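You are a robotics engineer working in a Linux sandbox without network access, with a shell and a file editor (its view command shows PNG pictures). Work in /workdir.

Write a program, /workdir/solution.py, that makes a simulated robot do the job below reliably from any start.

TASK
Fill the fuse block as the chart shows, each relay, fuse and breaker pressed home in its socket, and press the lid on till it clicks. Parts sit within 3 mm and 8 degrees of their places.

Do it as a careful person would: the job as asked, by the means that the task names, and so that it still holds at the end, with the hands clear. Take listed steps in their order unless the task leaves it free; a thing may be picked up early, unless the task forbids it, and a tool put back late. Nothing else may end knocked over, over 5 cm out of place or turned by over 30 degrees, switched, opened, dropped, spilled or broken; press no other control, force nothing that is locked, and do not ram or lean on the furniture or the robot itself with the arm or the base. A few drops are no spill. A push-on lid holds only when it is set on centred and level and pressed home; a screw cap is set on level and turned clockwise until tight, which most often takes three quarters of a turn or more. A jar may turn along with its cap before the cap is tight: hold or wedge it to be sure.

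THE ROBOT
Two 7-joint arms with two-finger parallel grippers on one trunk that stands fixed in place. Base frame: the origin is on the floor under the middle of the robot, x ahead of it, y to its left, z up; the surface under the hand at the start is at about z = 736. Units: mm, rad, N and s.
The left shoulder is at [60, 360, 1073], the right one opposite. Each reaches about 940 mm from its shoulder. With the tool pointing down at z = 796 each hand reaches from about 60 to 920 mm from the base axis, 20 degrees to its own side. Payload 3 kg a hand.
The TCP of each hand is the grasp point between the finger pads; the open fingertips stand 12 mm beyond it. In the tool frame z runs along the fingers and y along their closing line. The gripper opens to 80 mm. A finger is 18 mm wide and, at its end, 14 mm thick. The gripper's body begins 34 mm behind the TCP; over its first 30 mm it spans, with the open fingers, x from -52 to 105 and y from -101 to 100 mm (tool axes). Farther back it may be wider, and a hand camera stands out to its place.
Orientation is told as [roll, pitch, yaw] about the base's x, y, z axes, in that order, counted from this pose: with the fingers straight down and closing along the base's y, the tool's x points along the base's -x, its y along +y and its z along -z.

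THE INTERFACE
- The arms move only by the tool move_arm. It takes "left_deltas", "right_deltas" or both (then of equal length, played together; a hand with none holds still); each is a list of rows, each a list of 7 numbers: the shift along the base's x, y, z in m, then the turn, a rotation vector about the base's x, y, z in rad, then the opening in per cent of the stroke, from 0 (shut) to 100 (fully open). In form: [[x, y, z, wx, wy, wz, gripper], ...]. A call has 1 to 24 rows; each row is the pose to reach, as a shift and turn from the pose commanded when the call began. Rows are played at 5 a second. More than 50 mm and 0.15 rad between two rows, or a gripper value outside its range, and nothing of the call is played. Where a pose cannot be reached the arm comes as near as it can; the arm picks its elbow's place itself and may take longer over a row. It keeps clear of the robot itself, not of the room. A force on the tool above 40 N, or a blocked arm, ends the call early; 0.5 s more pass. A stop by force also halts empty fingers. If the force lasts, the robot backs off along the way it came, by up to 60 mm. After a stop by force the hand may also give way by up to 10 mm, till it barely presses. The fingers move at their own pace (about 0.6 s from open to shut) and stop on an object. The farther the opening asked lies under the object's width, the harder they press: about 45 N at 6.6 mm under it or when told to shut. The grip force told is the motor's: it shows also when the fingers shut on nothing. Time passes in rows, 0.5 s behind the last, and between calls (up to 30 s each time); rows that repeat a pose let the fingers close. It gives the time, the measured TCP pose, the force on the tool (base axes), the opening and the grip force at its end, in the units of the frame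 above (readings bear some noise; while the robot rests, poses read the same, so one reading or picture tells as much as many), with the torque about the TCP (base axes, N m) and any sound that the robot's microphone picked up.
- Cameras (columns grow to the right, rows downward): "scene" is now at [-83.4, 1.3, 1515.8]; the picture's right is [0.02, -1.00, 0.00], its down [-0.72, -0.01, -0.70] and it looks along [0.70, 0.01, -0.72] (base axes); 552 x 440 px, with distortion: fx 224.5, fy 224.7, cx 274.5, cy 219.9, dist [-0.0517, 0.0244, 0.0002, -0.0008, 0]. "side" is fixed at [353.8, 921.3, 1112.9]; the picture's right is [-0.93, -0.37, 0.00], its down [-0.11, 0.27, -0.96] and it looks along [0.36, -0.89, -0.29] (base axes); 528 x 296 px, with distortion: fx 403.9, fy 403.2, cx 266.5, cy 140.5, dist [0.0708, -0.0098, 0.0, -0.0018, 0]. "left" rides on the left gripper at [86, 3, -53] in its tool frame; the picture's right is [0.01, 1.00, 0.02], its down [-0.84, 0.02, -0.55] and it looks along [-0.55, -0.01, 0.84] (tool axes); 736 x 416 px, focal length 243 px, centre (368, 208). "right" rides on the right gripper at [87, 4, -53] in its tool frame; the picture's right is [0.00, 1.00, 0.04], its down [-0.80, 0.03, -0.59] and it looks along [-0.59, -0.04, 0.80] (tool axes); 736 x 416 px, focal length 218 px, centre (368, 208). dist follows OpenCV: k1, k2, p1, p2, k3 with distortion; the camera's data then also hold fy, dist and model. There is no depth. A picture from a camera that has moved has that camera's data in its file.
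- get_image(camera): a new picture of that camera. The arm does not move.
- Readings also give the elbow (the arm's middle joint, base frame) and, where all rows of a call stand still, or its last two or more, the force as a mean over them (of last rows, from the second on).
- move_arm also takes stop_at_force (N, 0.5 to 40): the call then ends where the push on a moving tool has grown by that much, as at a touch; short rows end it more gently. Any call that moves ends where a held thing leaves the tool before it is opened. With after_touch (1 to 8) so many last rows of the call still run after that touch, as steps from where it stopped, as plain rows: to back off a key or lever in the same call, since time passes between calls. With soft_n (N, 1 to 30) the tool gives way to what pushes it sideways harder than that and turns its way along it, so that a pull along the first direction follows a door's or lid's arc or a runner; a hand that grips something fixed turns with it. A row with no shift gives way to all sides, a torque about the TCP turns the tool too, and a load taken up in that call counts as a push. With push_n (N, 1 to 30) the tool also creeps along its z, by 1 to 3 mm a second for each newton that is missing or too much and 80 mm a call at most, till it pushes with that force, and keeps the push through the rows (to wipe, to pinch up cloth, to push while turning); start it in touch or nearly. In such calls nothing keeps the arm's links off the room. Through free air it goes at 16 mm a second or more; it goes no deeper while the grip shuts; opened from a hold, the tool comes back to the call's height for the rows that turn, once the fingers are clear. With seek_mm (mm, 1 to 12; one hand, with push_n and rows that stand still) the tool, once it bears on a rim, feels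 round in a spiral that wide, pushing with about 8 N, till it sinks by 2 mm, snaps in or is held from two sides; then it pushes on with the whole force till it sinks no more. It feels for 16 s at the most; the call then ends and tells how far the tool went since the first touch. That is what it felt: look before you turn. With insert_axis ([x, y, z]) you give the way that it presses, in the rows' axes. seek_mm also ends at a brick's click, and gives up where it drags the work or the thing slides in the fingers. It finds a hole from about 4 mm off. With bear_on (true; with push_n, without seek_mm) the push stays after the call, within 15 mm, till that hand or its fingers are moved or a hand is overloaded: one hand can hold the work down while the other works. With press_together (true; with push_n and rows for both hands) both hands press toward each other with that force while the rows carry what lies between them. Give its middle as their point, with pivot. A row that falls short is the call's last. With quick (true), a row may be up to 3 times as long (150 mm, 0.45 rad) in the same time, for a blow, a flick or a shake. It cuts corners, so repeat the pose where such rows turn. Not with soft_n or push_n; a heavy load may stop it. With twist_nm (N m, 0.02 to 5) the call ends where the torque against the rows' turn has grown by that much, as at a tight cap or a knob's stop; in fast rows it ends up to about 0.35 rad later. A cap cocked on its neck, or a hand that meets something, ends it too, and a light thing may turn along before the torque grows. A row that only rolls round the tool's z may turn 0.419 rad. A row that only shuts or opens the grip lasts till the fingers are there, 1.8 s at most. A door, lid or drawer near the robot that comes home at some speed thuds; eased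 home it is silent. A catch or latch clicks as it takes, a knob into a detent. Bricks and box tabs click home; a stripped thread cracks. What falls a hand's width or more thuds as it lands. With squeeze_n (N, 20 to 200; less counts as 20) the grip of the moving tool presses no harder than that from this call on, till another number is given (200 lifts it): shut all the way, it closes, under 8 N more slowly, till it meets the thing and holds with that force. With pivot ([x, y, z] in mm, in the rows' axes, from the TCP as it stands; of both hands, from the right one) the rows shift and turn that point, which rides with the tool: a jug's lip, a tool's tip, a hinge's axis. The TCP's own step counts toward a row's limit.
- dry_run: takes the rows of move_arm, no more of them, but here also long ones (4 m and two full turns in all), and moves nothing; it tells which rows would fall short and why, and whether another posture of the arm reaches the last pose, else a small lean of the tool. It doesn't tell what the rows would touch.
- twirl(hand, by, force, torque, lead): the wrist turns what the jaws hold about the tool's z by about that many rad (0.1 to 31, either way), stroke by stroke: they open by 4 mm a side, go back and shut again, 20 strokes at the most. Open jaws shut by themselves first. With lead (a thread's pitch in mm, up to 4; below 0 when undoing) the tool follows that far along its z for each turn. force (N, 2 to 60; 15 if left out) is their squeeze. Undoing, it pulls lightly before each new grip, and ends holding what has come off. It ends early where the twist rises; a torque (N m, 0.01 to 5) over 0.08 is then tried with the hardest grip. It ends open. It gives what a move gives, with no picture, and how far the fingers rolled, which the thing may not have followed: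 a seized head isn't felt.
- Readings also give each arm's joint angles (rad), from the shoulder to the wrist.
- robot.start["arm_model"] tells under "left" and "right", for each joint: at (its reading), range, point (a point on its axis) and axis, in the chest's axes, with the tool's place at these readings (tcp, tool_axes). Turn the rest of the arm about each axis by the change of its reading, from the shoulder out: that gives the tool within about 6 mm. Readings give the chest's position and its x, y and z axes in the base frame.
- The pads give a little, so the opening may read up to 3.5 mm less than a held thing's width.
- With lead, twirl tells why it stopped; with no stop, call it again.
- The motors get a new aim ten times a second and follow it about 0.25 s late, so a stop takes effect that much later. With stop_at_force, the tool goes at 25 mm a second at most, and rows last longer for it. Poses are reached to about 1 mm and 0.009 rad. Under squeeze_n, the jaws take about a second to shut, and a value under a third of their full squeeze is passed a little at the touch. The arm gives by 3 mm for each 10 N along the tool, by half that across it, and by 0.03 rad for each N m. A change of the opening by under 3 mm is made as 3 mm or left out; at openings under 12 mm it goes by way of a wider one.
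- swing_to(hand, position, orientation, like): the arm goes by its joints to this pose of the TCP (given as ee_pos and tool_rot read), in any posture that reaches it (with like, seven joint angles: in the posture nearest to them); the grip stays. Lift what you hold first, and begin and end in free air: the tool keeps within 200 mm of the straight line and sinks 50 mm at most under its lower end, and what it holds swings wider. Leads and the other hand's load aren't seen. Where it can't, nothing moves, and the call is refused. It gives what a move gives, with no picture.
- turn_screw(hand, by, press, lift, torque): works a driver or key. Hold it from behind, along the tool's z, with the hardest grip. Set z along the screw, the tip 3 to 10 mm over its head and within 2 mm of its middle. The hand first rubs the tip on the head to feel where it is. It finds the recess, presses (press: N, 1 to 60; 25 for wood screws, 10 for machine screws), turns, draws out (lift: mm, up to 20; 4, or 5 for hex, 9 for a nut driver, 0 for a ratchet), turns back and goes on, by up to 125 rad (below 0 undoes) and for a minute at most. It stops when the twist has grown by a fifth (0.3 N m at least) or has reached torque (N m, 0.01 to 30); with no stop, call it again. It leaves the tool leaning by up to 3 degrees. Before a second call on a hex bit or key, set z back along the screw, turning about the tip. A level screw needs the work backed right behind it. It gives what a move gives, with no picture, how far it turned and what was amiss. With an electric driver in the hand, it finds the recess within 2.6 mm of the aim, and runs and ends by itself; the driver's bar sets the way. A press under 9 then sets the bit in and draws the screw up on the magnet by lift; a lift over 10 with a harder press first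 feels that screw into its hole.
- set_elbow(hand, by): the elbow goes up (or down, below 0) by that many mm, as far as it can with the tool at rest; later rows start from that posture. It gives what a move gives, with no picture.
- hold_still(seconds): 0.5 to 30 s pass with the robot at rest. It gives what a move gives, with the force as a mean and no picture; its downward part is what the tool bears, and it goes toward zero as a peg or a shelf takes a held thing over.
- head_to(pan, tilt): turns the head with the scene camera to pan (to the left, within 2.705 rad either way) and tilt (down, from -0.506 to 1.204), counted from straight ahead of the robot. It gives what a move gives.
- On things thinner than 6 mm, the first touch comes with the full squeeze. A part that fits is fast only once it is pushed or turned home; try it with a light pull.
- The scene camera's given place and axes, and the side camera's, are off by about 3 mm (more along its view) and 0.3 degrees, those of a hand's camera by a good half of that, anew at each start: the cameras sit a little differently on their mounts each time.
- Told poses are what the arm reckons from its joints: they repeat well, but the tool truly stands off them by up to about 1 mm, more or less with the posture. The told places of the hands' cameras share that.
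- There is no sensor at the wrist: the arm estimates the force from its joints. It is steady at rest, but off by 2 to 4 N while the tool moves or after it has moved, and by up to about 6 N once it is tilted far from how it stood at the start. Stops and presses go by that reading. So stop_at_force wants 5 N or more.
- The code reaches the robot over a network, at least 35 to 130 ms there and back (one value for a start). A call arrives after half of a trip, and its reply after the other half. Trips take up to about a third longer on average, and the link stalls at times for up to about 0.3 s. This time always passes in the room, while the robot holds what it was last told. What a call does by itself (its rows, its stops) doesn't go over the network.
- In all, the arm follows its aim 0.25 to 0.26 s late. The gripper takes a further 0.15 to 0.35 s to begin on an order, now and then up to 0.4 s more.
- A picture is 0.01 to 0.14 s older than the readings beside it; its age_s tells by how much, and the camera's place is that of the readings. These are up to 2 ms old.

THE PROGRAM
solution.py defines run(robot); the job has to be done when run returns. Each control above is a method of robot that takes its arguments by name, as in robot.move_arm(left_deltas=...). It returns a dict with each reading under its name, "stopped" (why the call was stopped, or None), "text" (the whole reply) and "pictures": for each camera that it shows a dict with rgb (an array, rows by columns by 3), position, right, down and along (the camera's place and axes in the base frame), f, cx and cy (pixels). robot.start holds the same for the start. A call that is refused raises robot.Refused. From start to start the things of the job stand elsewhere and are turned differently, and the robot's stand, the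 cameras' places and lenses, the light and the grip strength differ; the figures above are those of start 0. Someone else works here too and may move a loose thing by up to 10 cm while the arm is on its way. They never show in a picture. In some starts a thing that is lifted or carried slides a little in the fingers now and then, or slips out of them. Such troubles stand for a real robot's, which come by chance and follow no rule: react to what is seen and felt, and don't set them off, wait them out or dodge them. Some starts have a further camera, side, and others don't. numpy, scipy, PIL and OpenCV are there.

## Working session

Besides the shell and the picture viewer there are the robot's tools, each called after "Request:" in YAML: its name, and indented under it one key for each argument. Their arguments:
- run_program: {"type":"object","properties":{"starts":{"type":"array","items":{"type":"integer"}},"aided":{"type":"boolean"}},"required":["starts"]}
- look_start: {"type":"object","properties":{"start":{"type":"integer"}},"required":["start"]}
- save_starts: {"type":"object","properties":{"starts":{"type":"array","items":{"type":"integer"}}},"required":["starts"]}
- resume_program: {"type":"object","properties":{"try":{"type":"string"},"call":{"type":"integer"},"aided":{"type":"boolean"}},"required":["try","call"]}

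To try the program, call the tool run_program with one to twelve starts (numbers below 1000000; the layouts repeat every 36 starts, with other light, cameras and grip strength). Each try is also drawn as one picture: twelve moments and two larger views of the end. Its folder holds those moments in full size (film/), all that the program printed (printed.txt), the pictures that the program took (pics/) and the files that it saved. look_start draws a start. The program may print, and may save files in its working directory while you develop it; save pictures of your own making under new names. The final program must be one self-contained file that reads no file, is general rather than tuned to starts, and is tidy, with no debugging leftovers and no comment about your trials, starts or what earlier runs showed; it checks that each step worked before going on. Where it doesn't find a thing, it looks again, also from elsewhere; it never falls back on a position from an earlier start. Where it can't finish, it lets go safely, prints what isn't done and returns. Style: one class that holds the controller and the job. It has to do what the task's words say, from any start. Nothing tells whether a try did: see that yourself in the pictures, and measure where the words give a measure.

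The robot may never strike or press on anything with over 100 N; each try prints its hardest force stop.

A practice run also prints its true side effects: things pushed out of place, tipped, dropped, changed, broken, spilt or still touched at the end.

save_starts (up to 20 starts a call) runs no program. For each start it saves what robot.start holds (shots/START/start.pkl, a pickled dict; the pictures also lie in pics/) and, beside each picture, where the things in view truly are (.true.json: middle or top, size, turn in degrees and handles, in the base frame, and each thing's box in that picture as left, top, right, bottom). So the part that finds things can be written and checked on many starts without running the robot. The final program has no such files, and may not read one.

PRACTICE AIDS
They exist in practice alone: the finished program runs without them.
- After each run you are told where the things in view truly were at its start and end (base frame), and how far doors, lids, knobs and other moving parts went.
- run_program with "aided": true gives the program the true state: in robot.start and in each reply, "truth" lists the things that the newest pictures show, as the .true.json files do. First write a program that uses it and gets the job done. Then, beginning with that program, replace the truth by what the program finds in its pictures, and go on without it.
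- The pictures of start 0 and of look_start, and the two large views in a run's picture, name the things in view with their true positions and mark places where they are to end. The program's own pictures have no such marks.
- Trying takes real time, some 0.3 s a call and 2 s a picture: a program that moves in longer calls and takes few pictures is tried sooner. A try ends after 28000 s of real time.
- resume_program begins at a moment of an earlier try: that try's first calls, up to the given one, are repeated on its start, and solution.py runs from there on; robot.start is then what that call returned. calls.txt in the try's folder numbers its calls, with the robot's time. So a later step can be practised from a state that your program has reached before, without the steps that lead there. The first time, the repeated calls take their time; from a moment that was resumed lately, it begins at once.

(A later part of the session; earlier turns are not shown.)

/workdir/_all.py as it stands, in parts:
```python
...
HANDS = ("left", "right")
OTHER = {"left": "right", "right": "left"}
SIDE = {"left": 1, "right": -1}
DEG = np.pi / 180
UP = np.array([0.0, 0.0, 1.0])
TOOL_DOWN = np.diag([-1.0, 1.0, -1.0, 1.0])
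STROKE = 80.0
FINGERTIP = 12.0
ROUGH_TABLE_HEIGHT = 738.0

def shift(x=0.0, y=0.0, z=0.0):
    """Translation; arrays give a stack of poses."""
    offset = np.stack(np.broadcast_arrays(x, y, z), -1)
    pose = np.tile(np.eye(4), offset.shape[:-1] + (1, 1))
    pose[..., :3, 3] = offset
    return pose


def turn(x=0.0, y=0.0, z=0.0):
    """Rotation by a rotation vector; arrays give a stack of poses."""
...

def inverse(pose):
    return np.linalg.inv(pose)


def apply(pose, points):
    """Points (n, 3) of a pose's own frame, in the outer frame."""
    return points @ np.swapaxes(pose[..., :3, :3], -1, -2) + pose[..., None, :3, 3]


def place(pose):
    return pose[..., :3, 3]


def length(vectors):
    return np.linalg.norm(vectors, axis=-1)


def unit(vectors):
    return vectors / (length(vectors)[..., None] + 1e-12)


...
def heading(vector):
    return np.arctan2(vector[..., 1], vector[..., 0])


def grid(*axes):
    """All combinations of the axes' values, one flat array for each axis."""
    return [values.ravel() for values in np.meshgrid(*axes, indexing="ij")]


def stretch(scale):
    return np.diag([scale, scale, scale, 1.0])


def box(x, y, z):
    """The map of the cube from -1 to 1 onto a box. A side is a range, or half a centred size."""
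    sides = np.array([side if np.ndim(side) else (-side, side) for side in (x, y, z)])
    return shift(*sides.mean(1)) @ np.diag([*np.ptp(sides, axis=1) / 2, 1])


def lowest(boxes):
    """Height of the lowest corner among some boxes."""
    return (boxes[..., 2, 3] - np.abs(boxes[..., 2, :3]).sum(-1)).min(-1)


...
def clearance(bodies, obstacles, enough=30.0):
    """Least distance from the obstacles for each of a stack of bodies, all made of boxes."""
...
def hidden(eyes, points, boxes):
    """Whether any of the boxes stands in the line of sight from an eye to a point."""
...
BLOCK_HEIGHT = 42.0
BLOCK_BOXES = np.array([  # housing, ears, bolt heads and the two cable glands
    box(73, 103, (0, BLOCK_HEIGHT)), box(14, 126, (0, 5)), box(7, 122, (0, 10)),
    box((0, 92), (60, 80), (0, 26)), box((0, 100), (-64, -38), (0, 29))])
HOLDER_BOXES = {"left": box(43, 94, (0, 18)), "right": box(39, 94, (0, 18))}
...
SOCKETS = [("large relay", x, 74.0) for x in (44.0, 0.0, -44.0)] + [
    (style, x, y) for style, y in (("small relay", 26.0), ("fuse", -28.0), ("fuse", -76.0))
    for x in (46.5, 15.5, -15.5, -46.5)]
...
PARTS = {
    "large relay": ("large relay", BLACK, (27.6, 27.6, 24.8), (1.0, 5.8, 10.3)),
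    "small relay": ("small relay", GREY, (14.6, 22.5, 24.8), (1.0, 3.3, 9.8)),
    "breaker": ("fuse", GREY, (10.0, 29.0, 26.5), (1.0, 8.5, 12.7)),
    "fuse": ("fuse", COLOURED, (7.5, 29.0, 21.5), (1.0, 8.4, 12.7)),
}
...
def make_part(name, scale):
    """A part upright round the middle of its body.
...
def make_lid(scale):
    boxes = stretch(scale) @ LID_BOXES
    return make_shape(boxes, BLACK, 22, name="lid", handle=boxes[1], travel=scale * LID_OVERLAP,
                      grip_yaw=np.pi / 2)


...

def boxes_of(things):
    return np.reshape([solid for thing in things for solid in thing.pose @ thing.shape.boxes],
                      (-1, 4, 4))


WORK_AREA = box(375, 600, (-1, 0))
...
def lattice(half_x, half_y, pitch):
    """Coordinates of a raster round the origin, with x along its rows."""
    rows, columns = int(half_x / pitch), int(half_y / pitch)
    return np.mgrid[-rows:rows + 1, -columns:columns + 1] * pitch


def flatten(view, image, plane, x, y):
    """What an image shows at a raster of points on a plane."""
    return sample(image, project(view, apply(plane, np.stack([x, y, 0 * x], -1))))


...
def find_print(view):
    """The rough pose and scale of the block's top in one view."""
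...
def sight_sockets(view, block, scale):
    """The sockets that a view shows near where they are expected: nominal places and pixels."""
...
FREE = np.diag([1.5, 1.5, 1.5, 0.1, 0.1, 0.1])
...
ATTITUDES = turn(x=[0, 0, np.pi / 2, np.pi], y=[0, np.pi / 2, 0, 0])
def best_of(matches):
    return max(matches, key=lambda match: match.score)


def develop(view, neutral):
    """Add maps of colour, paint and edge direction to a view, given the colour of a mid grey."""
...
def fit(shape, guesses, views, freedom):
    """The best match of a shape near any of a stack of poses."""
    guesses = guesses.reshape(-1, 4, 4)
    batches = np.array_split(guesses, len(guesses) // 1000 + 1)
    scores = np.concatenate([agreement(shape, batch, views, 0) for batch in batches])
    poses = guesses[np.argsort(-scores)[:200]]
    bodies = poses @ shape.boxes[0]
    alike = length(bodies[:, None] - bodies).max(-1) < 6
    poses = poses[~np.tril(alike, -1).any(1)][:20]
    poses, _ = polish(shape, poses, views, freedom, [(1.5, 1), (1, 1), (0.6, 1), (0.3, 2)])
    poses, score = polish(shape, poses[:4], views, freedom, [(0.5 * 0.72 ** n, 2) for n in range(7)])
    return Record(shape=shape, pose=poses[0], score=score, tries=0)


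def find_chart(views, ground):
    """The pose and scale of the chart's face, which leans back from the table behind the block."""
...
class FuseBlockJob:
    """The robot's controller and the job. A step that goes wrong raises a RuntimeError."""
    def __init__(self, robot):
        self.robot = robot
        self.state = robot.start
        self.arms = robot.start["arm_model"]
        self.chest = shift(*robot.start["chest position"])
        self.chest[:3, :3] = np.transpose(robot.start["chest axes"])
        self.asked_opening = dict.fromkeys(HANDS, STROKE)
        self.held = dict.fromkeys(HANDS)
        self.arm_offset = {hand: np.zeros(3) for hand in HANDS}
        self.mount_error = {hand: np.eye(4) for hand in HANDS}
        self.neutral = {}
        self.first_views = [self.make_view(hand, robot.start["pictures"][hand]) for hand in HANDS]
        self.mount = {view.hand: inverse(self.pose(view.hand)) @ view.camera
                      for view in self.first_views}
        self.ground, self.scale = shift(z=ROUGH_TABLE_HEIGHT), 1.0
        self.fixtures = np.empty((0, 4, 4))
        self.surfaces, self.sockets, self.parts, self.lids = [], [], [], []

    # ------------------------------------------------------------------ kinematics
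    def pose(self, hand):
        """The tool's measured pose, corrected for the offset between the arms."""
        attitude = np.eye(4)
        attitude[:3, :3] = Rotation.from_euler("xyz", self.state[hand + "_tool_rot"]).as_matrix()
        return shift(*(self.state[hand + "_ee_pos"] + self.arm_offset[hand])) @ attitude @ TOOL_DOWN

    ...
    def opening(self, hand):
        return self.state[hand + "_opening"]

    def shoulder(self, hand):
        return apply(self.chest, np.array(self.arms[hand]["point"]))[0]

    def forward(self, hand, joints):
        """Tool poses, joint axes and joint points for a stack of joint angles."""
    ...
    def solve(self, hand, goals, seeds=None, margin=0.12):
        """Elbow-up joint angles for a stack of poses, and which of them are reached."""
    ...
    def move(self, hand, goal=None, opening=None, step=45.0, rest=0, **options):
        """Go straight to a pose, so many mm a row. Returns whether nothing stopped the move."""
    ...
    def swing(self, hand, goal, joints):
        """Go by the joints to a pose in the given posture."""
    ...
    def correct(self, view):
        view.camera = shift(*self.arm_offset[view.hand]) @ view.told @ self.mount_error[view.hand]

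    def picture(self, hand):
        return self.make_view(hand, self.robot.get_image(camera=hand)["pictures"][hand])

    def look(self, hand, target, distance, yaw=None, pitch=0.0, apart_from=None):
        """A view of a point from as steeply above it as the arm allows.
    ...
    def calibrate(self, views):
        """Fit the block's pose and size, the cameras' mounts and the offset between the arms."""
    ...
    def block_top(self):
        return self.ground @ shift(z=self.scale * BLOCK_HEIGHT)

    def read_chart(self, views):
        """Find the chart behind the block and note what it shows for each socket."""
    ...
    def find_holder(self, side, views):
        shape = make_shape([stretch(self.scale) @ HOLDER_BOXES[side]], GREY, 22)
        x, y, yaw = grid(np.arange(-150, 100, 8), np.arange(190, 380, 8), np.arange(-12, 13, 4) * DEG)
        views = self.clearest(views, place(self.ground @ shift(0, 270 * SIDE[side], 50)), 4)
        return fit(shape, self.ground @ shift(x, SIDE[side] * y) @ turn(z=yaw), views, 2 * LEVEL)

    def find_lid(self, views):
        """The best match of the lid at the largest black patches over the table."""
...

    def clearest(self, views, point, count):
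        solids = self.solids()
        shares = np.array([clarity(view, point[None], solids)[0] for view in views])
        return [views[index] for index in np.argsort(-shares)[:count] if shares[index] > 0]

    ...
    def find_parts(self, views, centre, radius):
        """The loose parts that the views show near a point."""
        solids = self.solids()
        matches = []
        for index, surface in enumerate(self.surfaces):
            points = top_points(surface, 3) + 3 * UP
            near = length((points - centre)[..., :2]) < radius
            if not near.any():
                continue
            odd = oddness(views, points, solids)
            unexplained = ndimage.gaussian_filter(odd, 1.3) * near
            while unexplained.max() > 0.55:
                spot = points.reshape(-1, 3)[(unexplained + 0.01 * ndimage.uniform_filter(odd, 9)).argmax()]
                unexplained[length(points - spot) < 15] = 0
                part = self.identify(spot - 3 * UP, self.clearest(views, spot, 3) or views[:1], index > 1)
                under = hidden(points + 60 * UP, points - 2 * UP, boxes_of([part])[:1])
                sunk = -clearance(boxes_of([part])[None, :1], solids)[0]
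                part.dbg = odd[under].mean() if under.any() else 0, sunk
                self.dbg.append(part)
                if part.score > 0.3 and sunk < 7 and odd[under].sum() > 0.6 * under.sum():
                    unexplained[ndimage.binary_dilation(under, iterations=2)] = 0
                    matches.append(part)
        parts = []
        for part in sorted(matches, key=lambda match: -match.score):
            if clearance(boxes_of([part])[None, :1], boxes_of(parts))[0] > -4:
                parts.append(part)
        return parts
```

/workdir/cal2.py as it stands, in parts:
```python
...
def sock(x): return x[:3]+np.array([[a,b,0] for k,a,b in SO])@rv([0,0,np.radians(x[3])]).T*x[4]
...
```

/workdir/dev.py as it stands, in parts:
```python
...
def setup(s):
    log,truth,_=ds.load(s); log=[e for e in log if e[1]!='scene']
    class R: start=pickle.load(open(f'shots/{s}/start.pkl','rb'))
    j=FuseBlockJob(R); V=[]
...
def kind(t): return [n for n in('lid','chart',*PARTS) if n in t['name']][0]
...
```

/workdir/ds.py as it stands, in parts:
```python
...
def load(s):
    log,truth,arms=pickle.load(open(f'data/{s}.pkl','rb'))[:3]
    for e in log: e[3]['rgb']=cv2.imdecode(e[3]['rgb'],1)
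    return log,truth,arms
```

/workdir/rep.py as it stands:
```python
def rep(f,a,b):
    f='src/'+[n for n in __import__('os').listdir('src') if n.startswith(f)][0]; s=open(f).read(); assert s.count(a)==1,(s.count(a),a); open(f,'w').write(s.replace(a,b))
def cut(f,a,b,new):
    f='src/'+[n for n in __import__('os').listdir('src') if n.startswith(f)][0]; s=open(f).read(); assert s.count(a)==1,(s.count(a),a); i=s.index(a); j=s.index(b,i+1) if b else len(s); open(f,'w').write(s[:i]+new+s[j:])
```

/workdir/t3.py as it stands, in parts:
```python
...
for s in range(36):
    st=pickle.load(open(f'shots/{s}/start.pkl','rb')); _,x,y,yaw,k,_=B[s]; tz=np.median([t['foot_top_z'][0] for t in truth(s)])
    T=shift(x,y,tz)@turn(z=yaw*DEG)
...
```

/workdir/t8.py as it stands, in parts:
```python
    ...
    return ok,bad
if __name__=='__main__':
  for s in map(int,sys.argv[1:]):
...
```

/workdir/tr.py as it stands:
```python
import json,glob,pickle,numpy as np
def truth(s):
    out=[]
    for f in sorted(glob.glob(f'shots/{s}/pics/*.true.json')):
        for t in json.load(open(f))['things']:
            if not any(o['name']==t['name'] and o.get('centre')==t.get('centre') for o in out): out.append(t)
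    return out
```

```bash
cd /workdir && python - <<'EOF'
from rep import *
rep('10','def inverse(','''def facing(yaw=0.0, pitch=0.0):
    """The tool pointing down, pitched about its closing line and then turned about the vertical."""
    return turn(z=yaw) @ turn(y=pitch) @ TOOL_DOWN


def inverse(''')
rep('00','ROUGH_TABLE_HEIGHT = 738.0','HOVER = 100.0\nROUGH_TABLE_HEIGHT = 738.0')
rep('12','def boxes_of(','''def top_grips(shape, pitches):
    """Tool poses in a thing's frame from which it can be pressed home, the best first."""
    top, height = shape.handle[2, 3] + shape.handle[2, 2], 2 * shape.handle[2, 2]
    pitch, depth, flip = grid(pitches, (min(14, height - 1.5), 9), (0, np.pi))
    tips = FINGERTIP * np.cos(pitch) + 9 * np.abs(np.sin(pitch))
    return shift(z=top - depth + tips) @ facing(shape.grip_yaw + flip, pitch)


def side_grips(shape):
    """Tool poses in a part's frame that leave its top free for the other hand."""
    pitch, yaw = grid(np.array([-100, -110, -120]) * DEG, np.arange(4) * np.pi / 2)
    return shift(z=0.5 + 4 * np.abs(np.sin(yaw)) - shape.half[2]) @ facing(shape.grip_yaw + yaw, pitch)


def carrying_grips(shape):
    """All tool poses in a thing's frame from which it can be moved."""
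    if shape.name == "lid":
        return top_grips(shape, np.arange(-30, 41, 10) * DEG)
    z, pitch, yaw = grid((0, 7, -7), np.arange(-180, 180, 10) * DEG, np.arange(4) * np.pi / 2)
    return shift(z=z) @ facing(yaw, pitch)


def grip_width(shape, grips):
    return 2 * np.abs(grips[..., :3, 1]) @ np.diag(shape.handle)[:3]


def boxes_of(''')
rep('50','''                part.dbg = odd[under].mean() if under.any() else 0, sunk
                self.dbg.append(part)
''','')
rep('50','''                    unexplained[ndimage.binary_dilation(under, iterations=2)] = 0
''','''                    under = hidden(points + 60 * UP, points - 2 * UP, boxes_of([part]))
                    unexplained[ndimage.binary_dilation(under, iterations=3)] = 0
''')
rep('50','''    def clearest(''','''    def inspect_lid(self):
        """Look at the lid from two sides, and farther around if it is not where it was."""
        target = place(self.lids.pop().pose) + 25 * UP
        hand = self.take_turn(target)
        for distance in (240, 330, 330):
            first = self.look(hand, target, distance)
            lid = self.find_lid([first, self.look(hand, target, distance, apart_from=first)])
            moved = length((place(lid.pose) - target)[:2])
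            if lid.score > 0.35 and moved < 40:
                break
            if moved < 250:
                target = place(lid.pose) + 25 * UP
        self.lids = [lid]
        return lid

    def inspect(self, target, distance=155, radius=50):
        """Look at a place from two sides. Returns the loose parts there, the nearest first."""
        hand = self.take_turn(target)
        first = self.look(hand, target, distance)
        views = [first, self.look(hand, target, distance, apart_from=first)]
        found = self.find_parts(views, target, radius)
        self.parts = found + [
            part for part in self.parts if length(place(part.pose) - target) > 15
            and clearance(boxes_of([part])[None, :1], boxes_of(found))[0] > -3]
        return sorted(found, key=lambda part: length(place(part.pose) - target))

    def survey(self, distance, views=()):
        """Look over the whole work area and note the holders, the lid and all loose parts."""
        views = list(views)
        for hand in HANDS:
            self.park(OTHER[hand])
            for x, y, yaw in ((-210, 130, 0), (-160, 400, 0), (120, 400, 0), (-30, 135, 0),
                              (140, 130, np.pi)):
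                target = place(self.ground @ shift(x, SIDE[hand] * y, 8))
                views.append(self.look(hand, target, distance, heading(self.ground[:, 0]) + yaw, 0.35))
        if not self.surfaces:
            holders = boxes_of([self.find_holder(side, views) for side in HANDS])
            self.surfaces = [self.ground @ WORK_AREA, self.fixtures[0], *holders]
            self.fixtures = np.concatenate([self.fixtures, holders])
        self.lids = []
        self.lids = [self.find_lid(views)]
        self.parts = self.find_parts(views, place(self.ground), np.inf)

    def measure_grip(self, hand, views):
        """Find how a thing has slid and turned between the pads. Returns the score of the match."""
        held, tool = self.held[hand], self.pose(hand)
        x, z, pitch = grid(np.arange(-9, 10, 3), np.arange(-9, 10, 3), np.arange(-3, 4) * 3.5)
        guesses = turn(y=pitch / length(held.shape.half)) @ held.pose
        guesses[:, :3, 3] = place(shift(x, 0, z) @ held.pose)
        freedom = FREE[[0, 2, 4]] @ np.kron(np.eye(2), tool[:3, :3].T)
        match = fit(held.shape, tool @ guesses, views, freedom)
        if match.score > 0.25:
            held.pose = inverse(tool) @ match.pose
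        return match.score

    def clearest(''')
EOF
cat >> src/30_motion.py <<'EOF'

    def travel(self, hand, goal, joints):
        """Swing to a pose: directly if that way is free, else drawn in and high over the table."""
        start = self.joints(hand)
        path = self.forward(hand, np.linspace(start, joints, 40))[0]
        boxes = path[:, None] @ self.body(hand)
        room = np.minimum(clearance(boxes, self.obstacles(hand)), lowest(boxes) - self.ground[2, 3])
        if room.min() >= min(12, room[0] - 2, room[-1] - 2) and self.swing(hand, goal, joints):
            return
        for end in (self.joints(hand), joints):
            self.check_grip(hand)
            drawn_in = np.array([end[0], 0, 0, 2.3, 0, 0.84, end[6]])
            self.swing(hand, self.forward(hand, drawn_in[None])[0][0], drawn_in)
        self.check_grip(hand)
        arrived = self.swing(hand, goal, joints)
        self.check_grip(hand)
        if not arrived:
            raise RuntimeError(f"the {hand} hand did not get through")

    def go(self, hand, goals, costs):
        """Travel to the cheapest of some poses in free air."""
        way = self.choose(hand, goals, costs, self.body(hand), self.obstacles(hand), 20, np.eye(4))
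        if not way:
            raise RuntimeError(f"the {hand} hand has no free pose")
        self.travel(hand, way.goal, way.joints)

    def park(self, hand):
        goal = shift(380, SIDE[hand] * 430, 980) @ TOOL_DOWN
        if length(place(self.pose(hand)) - place(goal)) > 10:
            self.travel(hand, goal, self.solve(hand, goal[None])[0][0])

    def nearest_hands(self, point):
        return sorted(HANDS, key=lambda hand: length(self.shoulder(hand) - point))

    def take_turn(self, point):
        """The hand nearest to a point; the other one gets out of its way."""
        hand, other = self.nearest_hands(point)
        self.park(other)
        return hand

    def rise(self, hand, height=HOVER):
        self.move(hand, shift(z=height) @ self.pose(hand))

    def check_grip(self, hand):
        """Raise if what the hand held has left its fingers, and note where to look for it."""
        held = self.held[hand]
        if held and self.opening(hand) < held.width - 5:
            self.held[hand] = None
            self.leave(held.shape, shift(*place(self.pose(hand))[:2], self.ground[2, 3] + 15))
            raise RuntimeError(f"the {held.shape.name} slipped out of the {hand} hand")

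    def leave(self, shape, pose):
        things = self.lids if shape.name == "lid" else self.parts
        things.append(Record(shape=shape, pose=pose))
EOF
cat > src/40_plan.py <<'EOF'

    # ------------------------------------------------------------------ planning

    def gripper(self, hand, opening):
        """Boxes round the fingers, the palm, the camera and the wrist, in the tool's frame."""
        x, y, z = place(self.mount[hand])
        fingers = [box(9, side * (opening / 2 + np.array(across)), along) for side in (-1, 1)
                   for across, along in (((0, 14.5), FINGERTIP), ((0, 25), (-36, -12)))]
        return np.array(fingers + [
            box(22, 104, (-50, -34)), box(33, 104, (-100, -50)), box((-54, 0), 17, (-90, -48)),
            box((0, x + 27), (y - 27, y + 27), (-105, z + 3)), box(50, 50, (-280, -100))])

    def body(self, hand):
        """Boxes round a hand and what it holds, in the tool's frame."""
        held = boxes_of(filter(None, [self.held[hand]]))
        return np.concatenate([self.gripper(hand, self.opening(hand)), held])

    def solids(self, without=None):
        """Boxes round all that stands on the table, except the loose parts."""
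        things = [socket for socket in self.sockets if socket.filled] + self.lids
        return np.concatenate([self.fixtures, boxes_of(t for t in things if t is not without)])

    def clutter(self, without=None):
        loose = boxes_of(part for part in self.parts if part is not without)
        return np.concatenate([self.solids(without), loose])

    def obstacles(self, hand):
        return np.concatenate([self.clutter(), self.pose(OTHER[hand]) @ self.body(OTHER[hand])])

    def choose(self, hand, goals, costs, body, obstacles, room=1.0, before=shift(z=HOVER), margin=0.12):
        """The cheapest goal that is free and in reach, as is the pose before it; else None.

        The answer holds the joint angles for the pose before.
        """
        in_range = length(place(goals @ shift(z=-207)) - self.shoulder(hand)) < 810
        order = [index for index in np.argsort(costs) if in_range[index] and costs[index] < np.inf]
        for first in range(0, len(order), 150):
            batch = np.array(order[first:first + 150])
            boxes = goals[batch, None] @ body
            gaps = np.minimum(clearance(boxes, obstacles), clearance(before @ boxes, obstacles))
            free = (gaps >= room) & (lowest(boxes) > self.ground[2, 3])
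            if not free.any():
                continue
            batch = batch[free]
            joints, reached = self.solve(hand, goals[batch], margin=margin)
            joints, approached = self.solve(hand, before @ goals[batch], joints)
            total = (costs[batch] + 0.1 * np.abs(joints - self.joints(hand)).max(1)
                     - 0.05 * np.minimum(gaps[free], 8))
            if np.any(reached & approached):
                best = np.where(reached & approached, total, np.inf).argmin()
                return Record(hand=hand, index=batch[best], goal=goals[batch[best]],
                              joints=joints[best], cost=total[best])
        return None

    def plan_seating(self, hand, socket, grip):
        """How a hand with the given grip reaches a socket, either way round."""
        goals = socket.pose @ turn(z=[0, np.pi]) @ grip
        body = self.gripper(hand, grip_width(socket.shape, grip))
        return self.choose(hand, goals, np.zeros(2), body, self.solids(*self.lids), -1, margin=0.3)

    def seating_grips(self, socket):
        """For each hand, the grips with which it can fill a socket; leaning ones only at need."""
        tiers = ([0, 10, -10, 20, -20],) if socket.shape.name == "lid" else ([0], [10, -10], [20, -20])
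        for pitches in tiers:
            grips = top_grips(socket.shape, np.multiply(pitches, DEG))
            usable = {hand: grips[[bool(self.plan_seating(hand, socket, grip)) for grip in grips]]
                      for hand in HANDS}
            if any(map(len, usable.values())):
                break
        return usable

    def plan_grip(self, hand, thing, grips):
        """The best way for a hand to take a thing with one of the given grips."""
        goals = thing.pose @ grips
        steep = -goals[:, 2, 2] > np.cos(53 * DEG)
        widths = grip_width(thing.shape, grips).round(1)
        support = lowest(boxes_of([thing])[:1])
        for play, width in product((13, 6), np.unique(widths[steep])):
            body = self.gripper(hand, width + play)
            options = goals[steep & (widths == width)]
            back = np.maximum(0, support + 1.2 - lowest(options[:, None] @ body[:4])) / -options[:, 2, 2]
            options = options @ shift(z=-back)
            costs = np.arccos(-options[:, 2, 2].clip(-1, 1)) + np.linspace(0, 0.5, len(options))
            costs[back > 14] = np.inf
            way = self.choose(hand, options, self.varied(costs, thing), body, self.clutter(thing))
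            if way:
                way.width, way.play = width, play
                return way
        return None

    def plan_pick(self, thing, seating):
        """A way to take a thing: to seat it at once, to pass it on, or else to move it."""
        for purpose, hand in product(("seat", "pass", "move"), self.nearest_hands(place(thing.pose))):
            if purpose == "pass" and (thing.shape.name == "lid" or not len(seating[OTHER[hand]])):
                continue
            grips = {"pass": side_grips, "move": carrying_grips}.get(purpose)
            way = self.plan_grip(hand, thing, grips(thing.shape) if grips else seating[hand])
            if way:
                way.purpose = purpose
                return way
        return None

    def plan_slide(self, thing):
        """A way to slide a thing nearer or into the open, with the shut fingertips on its top."""
        hand = self.nearest_hands(place(thing.pose))[0]
        own, solids, clutter = boxes_of([thing]), self.solids(thing), self.clutter(thing)
        bearings, spans = grid(np.arange(24) * 15 * DEG + heading(self.ground[:, 0]), (25, 50, 80, 110))
        slides = turn(z=bearings) @ shift(spans) @ turn(z=-bearings)
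        tracks = np.linspace(np.eye(4), slides, 12, axis=1)
        gaps = clearance(tracks[:, :, None] @ own, solids, 60)
        ends = place(slides @ thing.pose)
        costs = (0.004 * spans - 0.02 * gaps[:, -1]
                 + 0.02 * np.maximum(0, length((ends - self.shoulder(hand))[:, :2]) - 770)
                 + 0.4 * np.maximum(0, np.minimum(gaps[:, 0], 1) - gaps.min(1))
                 - 0.06 * clearance(tracks[:, 3:, None] @ own, clutter[len(solids):], 10).min(1))
        costs = self.varied(costs, thing)

        yaw, pitch = grid(np.arange(24) * 15 * DEG + heading(self.ground[:, 0]), np.arange(-20, 51, 10) * DEG)
        tips = facing(yaw, pitch) @ shift(7 * np.sign(pitch), 0, -FINGERTIP)
        body, top = self.gripper(hand, 0), 1 / np.abs(inverse(own[0])[:3, 2]).max()
        spot = place(thing.pose) + top * UP
        if thing.shape.name == "lid":
            sides = apply(thing.pose, np.array([(40, 0, top), (-40, 0, top), (0, 65, top), (0, -65, top)]))
            spot = sides[length(sides - self.shoulder(hand)).argmin()]
        starts = shift(*spot) @ tips
        for index in np.argsort(costs)[:30]:
            swept = tracks[index, ::-2, None, None] @ starts[:, None] @ body
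            leans = np.where(clearance(swept, clutter).min(0) > 1, np.abs(pitch), np.inf)
            way = self.choose(hand, starts, self.varied(leans, thing), body, clutter)
            if way and self.solve(hand, tracks[index] @ way.goal, way.joints, 0.06)[1].all():
                way.slide = slides[index]
                return way
        return None

    def varied(self, costs, thing):
        """Costs that differ from the last time if something has gone wrong at a thing's place."""
        return costs + 0.25 * self.setbacks_at(thing) * self.chance.random(len(costs))

    def setbacks_at(self, thing):
        return sum(length(spot - place(thing.pose)) < 20 for spot in self.setbacks)
EOF
cat > src/60_act.py <<'EOF'

    # ------------------------------------------------------------------ handling things

    def take(self, hand, shape, pose, width):
        """Shut the fingers on a thing, which they centre and square. Returns whether it is there."""
        self.move(hand, opening=0)
        if abs(self.opening(hand) - width) > 3.5:
            return False
        inside = inverse(self.pose(hand)) @ pose
        across = inside[:3, np.abs(inside[1, :3]).argmax()]
        squared = turn(*np.cross(across * np.sign(across[1]), (0, 1, 0))) @ inside
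        squared[:3, 3] = place(inside) * (1, 0, 1)
        self.held[hand] = Record(shape=shape, pose=squared, width=width)
        return True

    def release(self, hand, play):
        self.held[hand] = None
        self.move(hand, opening=self.opening(hand) + play)

    def pick(self, thing, way):
        hand = way.hand
        self.park(OTHER[hand])
        self.travel(hand, shift(z=HOVER) @ way.goal, way.joints)
        taken = (self.move(hand, shift(z=35) @ way.goal, way.width + way.play, step=20)
                 and self.move(hand, way.goal, step=5, stop_at_force=12)
                 and self.take(hand, thing.shape, thing.pose, way.width))
        if not taken:
            self.move(hand, opening=max(way.width, self.opening(hand)) + 6)
            self.rise(hand)
            raise RuntimeError(f"the {hand} hand did not get hold of the {thing.shape.name}")
        self.parts = [part for part in self.parts if part is not thing]
        self.lids = [lid for lid in self.lids if lid is not thing]
        self.move(hand, shift(z=HOVER) @ way.goal, step=20)
        self.check_grip(hand)

    def lay_down(self, hand):
        """Put what a hand holds on a free spot that both hands reach, a part on its side."""
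        held = self.held[hand]
        if held.shape.name == "lid":
            attitudes, awkward = ATTITUDES[:1], np.zeros(1)
        else:
            tilt, roll = grid(np.arange(0, 181, 15) * DEG, np.arange(4) * np.pi / 2)
            attitudes, awkward = turn(y=tilt) @ turn(z=roll), 10 * np.abs(np.cos(tilt))
        tools = attitudes @ inverse(held.pose)
        body = np.concatenate([self.gripper(hand, held.width + 16), boxes_of([held])])
        bottoms = lowest(tools[:, None] @ body)
        awkward += lowest(attitudes[:, None] @ held.shape.boxes) - bottoms
        tool = (shift(z=self.ground[2, 3] + 1 - bottoms) @ tools)[awkward.argmin()]

        x, y, yaw = grid(np.arange(360, 640, 25), np.arange(-200, 201, 25), np.arange(12) * 30 * DEG)
        spots = shift(x, y, self.ground[2, 3])
        depth = place(inverse(self.ground) @ spots)[:, 0]
        room = clearance(spots[:, None] @ box(1, 1, (0, 20)), self.clutter(), 150)
        costs = 0.002 * np.abs(y) + 0.004 * np.abs(depth + 220) - 0.015 * room - 0.4 * np.cos(2 * yaw)
        costs[depth < length(held.shape.half) - 350] = np.inf
        way = self.choose(hand, shift(x, y) @ turn(z=yaw) @ tool, costs, body, self.clutter(), 6)
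        if not way:
            raise RuntimeError(f"there is no free spot for the {held.shape.name}")
        self.park(OTHER[hand])
        self.travel(hand, shift(z=HOVER) @ way.goal, way.joints)
        if self.move(hand, shift(z=18) @ way.goal, step=25):
            self.move(hand, way.goal, step=3, stop_at_force=8)
        self.leave(held.shape, self.pose(hand) @ held.pose)
        self.release(hand, 16)
        self.rise(hand)

    def slide(self, thing, way):
        hand = way.hand
        self.park(OTHER[hand])
        self.travel(hand, shift(z=HOVER) @ way.goal, way.joints)
        self.move(hand, shift(z=25) @ way.goal, opening=0, step=15)
        self.move(hand, shift(z=-5) @ way.goal, step=2, stop_at_force=6)
        on_top = abs(self.pose(hand)[2, 3] - way.goal[2, 3]) < 12
        if on_top:
            pressing = shift(z=-2) @ self.pose(hand)
            self.move(hand, pressing)
            self.move(hand, way.slide @ pressing, step=5, stop_at_force=15)
            thing.pose = shift(*(place(self.pose(hand)) - place(pressing))[:2]) @ thing.pose
        self.rise(hand)
        if not on_top:
            raise RuntimeError(f"the fingertips did not get onto the {thing.shape.name}")

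    def plan_taking(self, giver, grips):
        """How the other hand takes the part that a hand offers, coming along the part's axis."""
        held = self.held[giver]
        part = self.pose(giver) @ held.pose
        width = grip_width(held.shape, grips[0])
        before = shift(*70 * part[:3, 2])
        way = self.choose(OTHER[giver], part @ grips, 0.05 * grips[:, 2, 3],
                          self.gripper(OTHER[giver], width + 12),
                          self.pose(giver) @ self.gripper(giver, held.width), -0.5, before)
        if not way:
            raise RuntimeError(f"the {held.shape.name} sits badly in the {giver} hand")
        way.width, way.before = width, before @ way.goal
        return way

    def hand_over(self, giver, grips):
        """Pass a part to the other hand, which takes it from the top with one of the given grips."""
        taker, held = OTHER[giver], self.held[giver]
        x, z = grid(np.arange(420, 561, 20), self.ground[2, 3] + np.array([115, 135, 160]))
        offers = shift(x, 0, z) @ turn(x=-SIDE[giver] * 55 * DEG) @ facing(-SIDE[giver] * 90 * DEG)
        both = np.concatenate([self.body(giver), *[
            held.pose @ grip @ self.gripper(taker, STROKE) for grip in grips[:2]]])
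        costs = 0.01 * np.abs(place(inverse(self.ground) @ offers)[:, 0] + 190) + 0.03 * z
        offer = self.choose(giver, offers, costs, both, self.clutter(), 15, np.eye(4))
        if not offer:
            raise RuntimeError("there is no room to pass a part on")
        self.travel(giver, offer.goal, offer.joints)
        way = self.plan_taking(giver, grips)
        self.travel(taker, way.before, way.joints)
        self.move(taker, way.goal @ shift(z=-40), opening=50, step=10)
        self.check_grip(giver)
        self.measure_grip(giver, [self.picture(hand) for hand in HANDS])
        way = self.plan_taking(giver, grips[(way.goal[:3, 0] @ (self.pose(giver) @ held.pose @ grips)[:, :3, 0].T) > 0])
        taken = (self.move(taker, way.goal @ shift(z=-20), way.width + 12, step=10)
                 and self.move(taker, way.goal, step=5, stop_at_force=10)
                 and self.take(taker, held.shape, self.pose(giver) @ held.pose, way.width))
        leaving = giver if taken else taker
        self.release(leaving, 14)
        self.move(leaving, self.pose(leaving) @ shift(z=-40), step=15)
        if not taken:
            raise RuntimeError(f"the {taker} hand did not get the {held.shape.name} from the other")
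        self.check_grip(taker)
        self.measure_grip(taker, [self.picture(hand) for hand in HANDS])
        self.move(giver, self.pose(giver) @ shift(z=-60), STROKE)
        self.park(giver)

    def press_home(self, hand, socket):
        """Feel a held thing into its socket and press it until it snaps in."""
        held = self.held[hand]
        way = self.plan_seating(hand, socket, inverse(held.pose))
        if not way:
            raise RuntimeError(f"the {held.shape.name} sits badly in the {hand} hand")
        self.travel(hand, shift(z=HOVER) @ way.goal, way.joints)
        self.move(hand, shift(z=held.shape.travel + 12) @ way.goal, step=20)
        self.check_grip(hand)
        self.picture(hand)
        self.move(hand, shift(z=held.shape.travel + 2) @ way.goal, step=4, stop_at_force=10)
        self.check_grip(hand)
        self.move(hand, rest=3, push_n=28, seek_mm=5, insert_axis=[0, 0, -1])
        socket.filled = "snap" in str(self.state.get("heard"))
        if socket.filled:
            self.release(hand, 6)
        self.rise(hand)
        self.check_grip(hand)
        if not socket.filled:
            raise RuntimeError(f"the {held.shape.name} did not snap in")

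    def advance(self, thing, socket):
        """Bring a thing into its socket, or else to where it can be taken better."""
        seating = self.seating_grips(socket)
        way = self.plan_pick(thing, seating)
        if not way:
            way = self.plan_slide(thing)
            if not way:
                raise RuntimeError(f"the {thing.shape.name} cannot be reached")
            self.setbacks.append(place(thing.pose))
            self.slide(thing, way)
            return
        self.pick(thing, way)
        if way.purpose == "move":
            self.lay_down(way.hand)
        elif way.purpose == "pass":
            self.hand_over(way.hand, seating[OTHER[way.hand]])
            self.press_home(OTHER[way.hand], socket)
        else:
            self.press_home(way.hand, socket)
EOF
cat > src/70_job.py <<'EOF'

    # ------------------------------------------------------------------ the job

    def find_block(self):
        """Locate the block, calibrate both hands' cameras on it and read the chart."""
        rough = best_of([find_print(view) for view in self.first_views])
        self.ground = rough.pose @ shift(z=-BLOCK_HEIGHT)
        unknown_back = [box((200, 600), 450, (0, 140)), box((260, 600), 450, (140, 340))]
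        self.fixtures = self.ground @ [box(450, 650, (0, 70)), *unknown_back]
        for hand in sorted(HANDS, key=lambda hand: -SIDE[hand] * self.pose(hand)[1, 3]):
            self.park(hand)
        block_views, chart_views = [], []
        for hand in HANDS:
            self.park(OTHER[hand])
            bearing = heading(place(rough.pose) - self.shoulder(hand))
            for yaw, pitch in ((-170, 0.35), (-90, 0), (70, 0), (0, 0.35), (0, -0.35)):
                self.look(hand, place(rough.pose) + 30 * UP, 160, bearing + SIDE[hand] * yaw * DEG, pitch)
                self.state = self.robot.hold_still(seconds=0.5)
                block_views.append(self.picture(hand))
            x = np.arange(-60.0, -300, -20)
            self.go(hand, rough.pose @ shift(x, SIDE[hand] * 100, 220) @ facing(0, -50 * DEG), -x)
            chart_views.append(self.picture(hand))
        self.calibrate(block_views)
        for view in chart_views:
            self.correct(view)
            develop(view, self.neutral[view.hand])
        chart = self.read_chart(chart_views)
        self.fixtures = np.concatenate([self.ground @ stretch(self.scale) @ BLOCK_BOXES,
                                        [chart.pose @ stretch(chart.shape.scale) @ box(144, 199, (-120, 2))]])
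        return block_views

    def socket_for(self, part):
        """The empty socket that the chart gives a part; fuses go by their hue."""
        sockets = [socket for socket in self.sockets if socket.shape is part.shape and not socket.filled]
        if part.shape.name != "fuse" or not sockets:
            return next(iter(sockets), None)
        socket = min(sockets, key=lambda socket: length(unit(socket.tint) - unit(part.tint)))
        return socket

    def attempt(self, step, thing):
        """Carry out a step; if it goes wrong, say so and free the hands."""
        spot = place(thing.pose)
        try:
            step(thing)
        except RuntimeError as setback:
            print(f"Trying again: {setback}.")
            self.setbacks.append(spot)
            for hand in HANDS:
                low = self.ground[2, 3] + HOVER - self.pose(hand)[2, 3]
                if low > 0:
                    self.rise(hand, low)
            for hand in HANDS:
                try:
                    self.check_grip(hand)
                    if self.held[hand]:
                        self.lay_down(hand)
                except RuntimeError as setback:
                    print(f"Trying again: {setback}.")

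    def fit_part(self, expected):
        found = self.inspect(place(expected.pose))
        if not found:
            self.inspect(place(expected.pose), 260, 170)
            return
        socket = self.socket_for(found[0])
        if not socket:
            self.parts = [part for part in self.parts if part is not found[0]]
            return
        self.advance(found[0], socket)

    def urgency(self, part):
        return self.setbacks_at(part), clearance(boxes_of([part])[None], self.fixtures[:1], 500)[0]

    def run(self):
        self.survey(250, self.find_block())
        surveys = [200, 300, 250]
        for _ in range(90):
            if all(socket.filled for socket in self.sockets):
                break
            if self.parts:
                self.attempt(self.fit_part, min(self.parts, key=self.urgency))
            elif surveys:
                self.survey(surveys.pop())
        shape = self.lids[0].shape
        seat = Record(shape=shape, pose=self.block_top() @ shift(z=shape.half[2] - shape.travel), filled=False)
        for _ in range(10):
            if all(socket.filled for socket in self.sockets) and not seat.filled:
                self.attempt(lambda lid: self.advance(self.inspect_lid(), seat), self.lids[0])
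        for hand in HANDS:
            self.park(hand)
        missing = [socket.shape.name for socket in [*self.sockets, seat] if not socket.filled]
        print("Not in place: " + ", ".join(missing) if missing else "The block is filled and closed.")


def run(robot):
    FuseBlockJob(robot).run()
EOF
python - <<'EOF'
from rep import *
rep('25','        self.surfaces, self.sockets, self.parts, self.lids = [], [], [], []\n','        self.surfaces, self.sockets, self.parts, self.lids, self.setbacks = [], [], [], [], []\n        self.chance = np.random.default_rng(0)\n')
rep('20',', score=score, tries=0)',', score=score)')
EOF
cat > sim.py <<'EOF'
# planner-only dry run on the true layouts
from dev import *
from tr import truth
def world(s):
    class R: start=pickle.load(open(f'shots/{s}/start.pkl','rb'))
    j=FuseBlockJob(R); T=truth(s)
    if s==25: T.append({'name': 'circuit breaker', 'centre': [739.0, 331.0, 744.0],'yaw': 8.0, 'tilt': 91, 'foot_top_z': [738.0, 750.0]})
    lid=[t for t in T if 'lid' in t['name']][0]; tz=lid['foot_top_z'][0]; k=j.scale=lid['size'][0]/206
    f=f'data/w{s}.pkl'
    if not os.path.exists(f):
        import _all; _all.ROUGH_TABLE_HEIGHT=tz+42*(k-1)
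        g=[find_print(v) for v in j.first_views]; S=[sight_sockets(v,a.pose,a.scale) for v,a in zip(j.first_views,g)]
        G=shift(*np.mean([place(a.pose)[:2] for a in g],0),tz)@turn(z=np.mean([heading(a.pose[:,0]) for a in g]))
        for v,a in zip(j.first_views,g): develop(v,np.median(flatten(v,v.rgb,a.pose,*lattice(55,85,5)),(0,1)))
        H=[]
        j.ground=G; H=[place(j.find_holder(h,j.first_views).pose) for h in HANDS]
        G2=shift(*(H[0]+H[1])/2)@turn(z=heading(H[0]-H[1])-np.pi/2)@shift(38.6)
        if length(place(G2)-place(G))<8: G=G2
        c=find_chart(j.first_views,G); pickle.dump((G,c.pose,c.shape.scale,c.score),open(f,'wb'))
    G,C,kc,sc=pickle.load(open(f,'rb')); j.ground=G; j.info=f'chart {sc:.2f} {kc:.2f} {place(inverse(G)@C).round()}'
    j.fixtures=np.concatenate([G@stretch(k)@BLOCK_BOXES,[C@stretch(kc)@box(144,199,(-120,2))],[G@shift(-38.6,255*SIDE[h])@stretch(k)@HOLDER_BOXES[h] for h in HANDS]])
    sh={n:make_part(n,k) for n in PARTS}
    for i,(st,x,y) in enumerate(SOCKETS):
        a=sh['breaker' if i in(10,14) else st]; j.sockets.append(Record(shape=a,pose=j.block_top()@shift(k*x,k*y,a.half[2]),filled=False))
    for t in T:
        n=kind(t)
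        if n=='lid': a=make_lid(k); j.lids=[Record(shape=a,pose=shift(*t['centre'][:2],tz+a.half[2])@turn(z=(t['yaw']+90)*DEG))]
        elif n in sh:
            a=sh[n]
            if t['tilt']<20: P=shift(*t['centre'][:2],tz+18*k+a.half[2])@turn(z=(t['yaw']+90)*DEG)
            else: P=shift(*t['centre'][:2],max(tz+a.half[0],t['centre'][2]-1))@turn(z=(t['yaw']+90*('large' not in n))*DEG)@turn(y=-np.pi/2)@shift(z=a.travel/2)@turn(z=np.pi/2*('large' in n))
            j.parts.append(Record(shape=a,pose=P))
    return j
def play(j):
    out=[]; state={}
    j.park=lambda h:None; j.rise=lambda *a:None; j.travel=lambda h,g,q:state.update({h:g}); j.pose=lambda h:state[h]
    j.move=lambda h,g=None,*a,**k:(g is None or state.update({h:g})) or True
    def step(p,sock):
        seat=j.seating_grips(sock); w=j.plan_pick(p,seat); c=p.shape.name[0].upper() if p.shape.name!='lid' else 'Lid'
        if not any(map(len,seat.values())): out.append('NOSEAT')
        if not w:
            w=j.plan_slide(p); j.setbacks.append(place(p.pose))
            if not w: out.append(f'{c}!{place(inverse(j.ground)@p.pose)[:2].round()}'); return
            p.pose=w.slide@p.pose; out.append(f'{c}>{length(place(w.slide)):.0f}'); return
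        j.parts=[q for q in j.parts if q is not p]; j.lids=[q for q in j.lids if q is not p]
        if w.purpose=='move':
            j.held[w.hand]=Record(shape=p.shape,pose=inverse(w.goal)@p.pose,width=w.width); j.lay_down(w.hand); out.append(c+'m')
        else: sock.filled=True; out.append('.' if max(abs(g[2,0]) for h in HANDS for g in seat[h])<.1 or c=='Lid' else '/')
    for _ in range(45):
        if not j.parts: break
        p=min(j.parts,key=j.urgency)
        if j.setbacks_at(p)>2: break
        step(p,[s for s in j.sockets if s.shape is p.shape and not s.filled][0])
    a=j.lids[0].shape; seat=Record(shape=a,pose=j.block_top()@shift(z=a.half[2]-a.travel),filled=False)
    for _ in range(6):
        if not seat.filled: step(j.lids[0],seat)
    return ('OK ' if seat.filled and not j.parts else 'FAIL ')+' '.join(out).replace('. ','.')
if __name__=='__main__':
    for s in map(int,sys.argv[1:]):
        j=world(s); t=time.time()
        try: r=play(j)
        except RuntimeError as e: r=str(e)
        print(s,j.info if os.environ.get('V') else '',r,f'{time.time()-t:.0f}s',flush=True)
EOF
cat > simall.sh <<'EOF'
(python sim.py $(seq 0 17) > /tmp/a.txt 2>&1 & python sim.py $(seq 18 35) > /tmp/b.txt 2>&1; wait); cat /tmp/a.txt /tmp/b.txt | cut -c1-220
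EOF
python -c "import dev"; sed -i "s/^open('_all.py','w').write(\(.*\))$/_s=\1\nif not os.path.exists('_all.py') or open('_all.py').read()!=_s: open('_all.py','w').write(_s)/" dev.py; V=1 bash simall.sh
```

```text
0 chart 0.13 0.68 [ 424. -251.   86.] OK .Lm Bm F>50 Fm Fm .Fm Lm ......Lm .B>25 ....... 4s
1 chart 0.50 1.13 [304. -18. 142.] FAIL Fm S>50 ..S>25 Bm S>25 S>25 .Sm Fm .Sm Sm Sm Sm Sm Sm Sm Sm Sm Sm Sm Sm Sm Sm Sm Sm Sm Sm Sm Sm Sm Sm Sm Sm Sm Sm Sm Sm Sm Sm Sm Sm Sm . 9s
Traceback (most recent call last):
  File "/workdir/sim.py", line 60, in <module>
    j=world(s); t=time.time()
  File "/workdir/sim.py", line 16, in world
    j.ground=G; H=[place(j.find_holder(h,j.first_views).pose) for h in HANDS]
                         ~~~~~~~~~~~~~^^^^^^^^^^^^^^^^^
  File "/workdir/_all.py", line 901, in find_holder
    return fit(shape, self.ground @ shift(x, SIDE[side] * y) @ turn(z=yaw), views, 2 * LEVEL)
  File "/workdir/_all.py", line 401, in fit
    scores = np.concatenate([agreement(shape, batch, views, 0) for batch in batches])
                             ~~~~~~~~~^^^^^^^^^^^^^^^^^^^^^^^^
  File "/workdir/_all.py", line 379, in agreement
    return total / len(views)
           ~~~~~~^~~~~~~~~~~~
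ZeroDivisionError: division by zero
18 chart 0.15 0.71 [ 511. -337.   89.] OK .F>80 Sm L>25 L>25 L>25 .Fm Fm Lm Fm .Lm ....B>80 Bm ......Fm .L>25 L>110 Lm .. 6s
19 chart 0.33 1.07 [284. 105. 135.] OK Sm ...Fm Sm F>25 F>25 F>25 ...Fm ....F>80 ....F>25 F>25 F>25 F>25 Fm .. 5s
20 chart 0.28 1.06 [288.  61. 134.] OK B>25 B>25 .Fm ..........Fm ...B>110 .. 3s
21 chart 0.09 0.60 [ 339. -209.   76.] FAIL F>80 Sm Lm .S>110 Sm .Fm .Lm .Bm ......Lm Lm Lm Lm Lm Lm Lm Lm Lm Lm Lm Lm Lm Lm Lm Lm Lm Lm Lm Lm Lm Lm Lm Lm Lm Lm Lm Lidm . 9s
22 chart 0.06 0.93 [ 574. -451.  117.] there is no free spot for the lid 11s
23 chart 0.19 0.71 [355.   0.  89.] OK S>110 Fm Fm Fm Lm Sm .Fm Sm ..L>110 Lm ..Sm .Sm .......... 4s
24 chart 0.13 0.80 [517. 462. 100.] OK F>110 Bm .Sm Fm Fm ...Sm ....Fm ..F>50 ...... 3s
Traceback (most recent call last):
  File "/workdir/sim.py", line 60, in <module>
    j=world(s); t=time.time()
  File "/workdir/sim.py", line 16, in world
    j.ground=G; H=[place(j.find_holder(h,j.first_views).pose) for h in HANDS]
                         ~~~~~~~~~~~~~^^^^^^^^^^^^^^^^^
  File "/workdir/_all.py", line 901, in find_holder
    return fit(shape, self.ground @ shift(x, SIDE[side] * y) @ turn(z=yaw), views, 2 * LEVEL)
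  File "/workdir/_all.py", line 401, in fit
    scores = np.concatenate([agreement(shape, batch, views, 0) for batch in batches])
                             ~~~~~~~~~^^^^^^^^^^^^^^^^^^^^^^^^
  File "/workdir/_all.py", line 379, in agreement
    return total / len(views)
           ~~~~~~^~~~~~~~~~~~
ZeroDivisionError: division by zero
```

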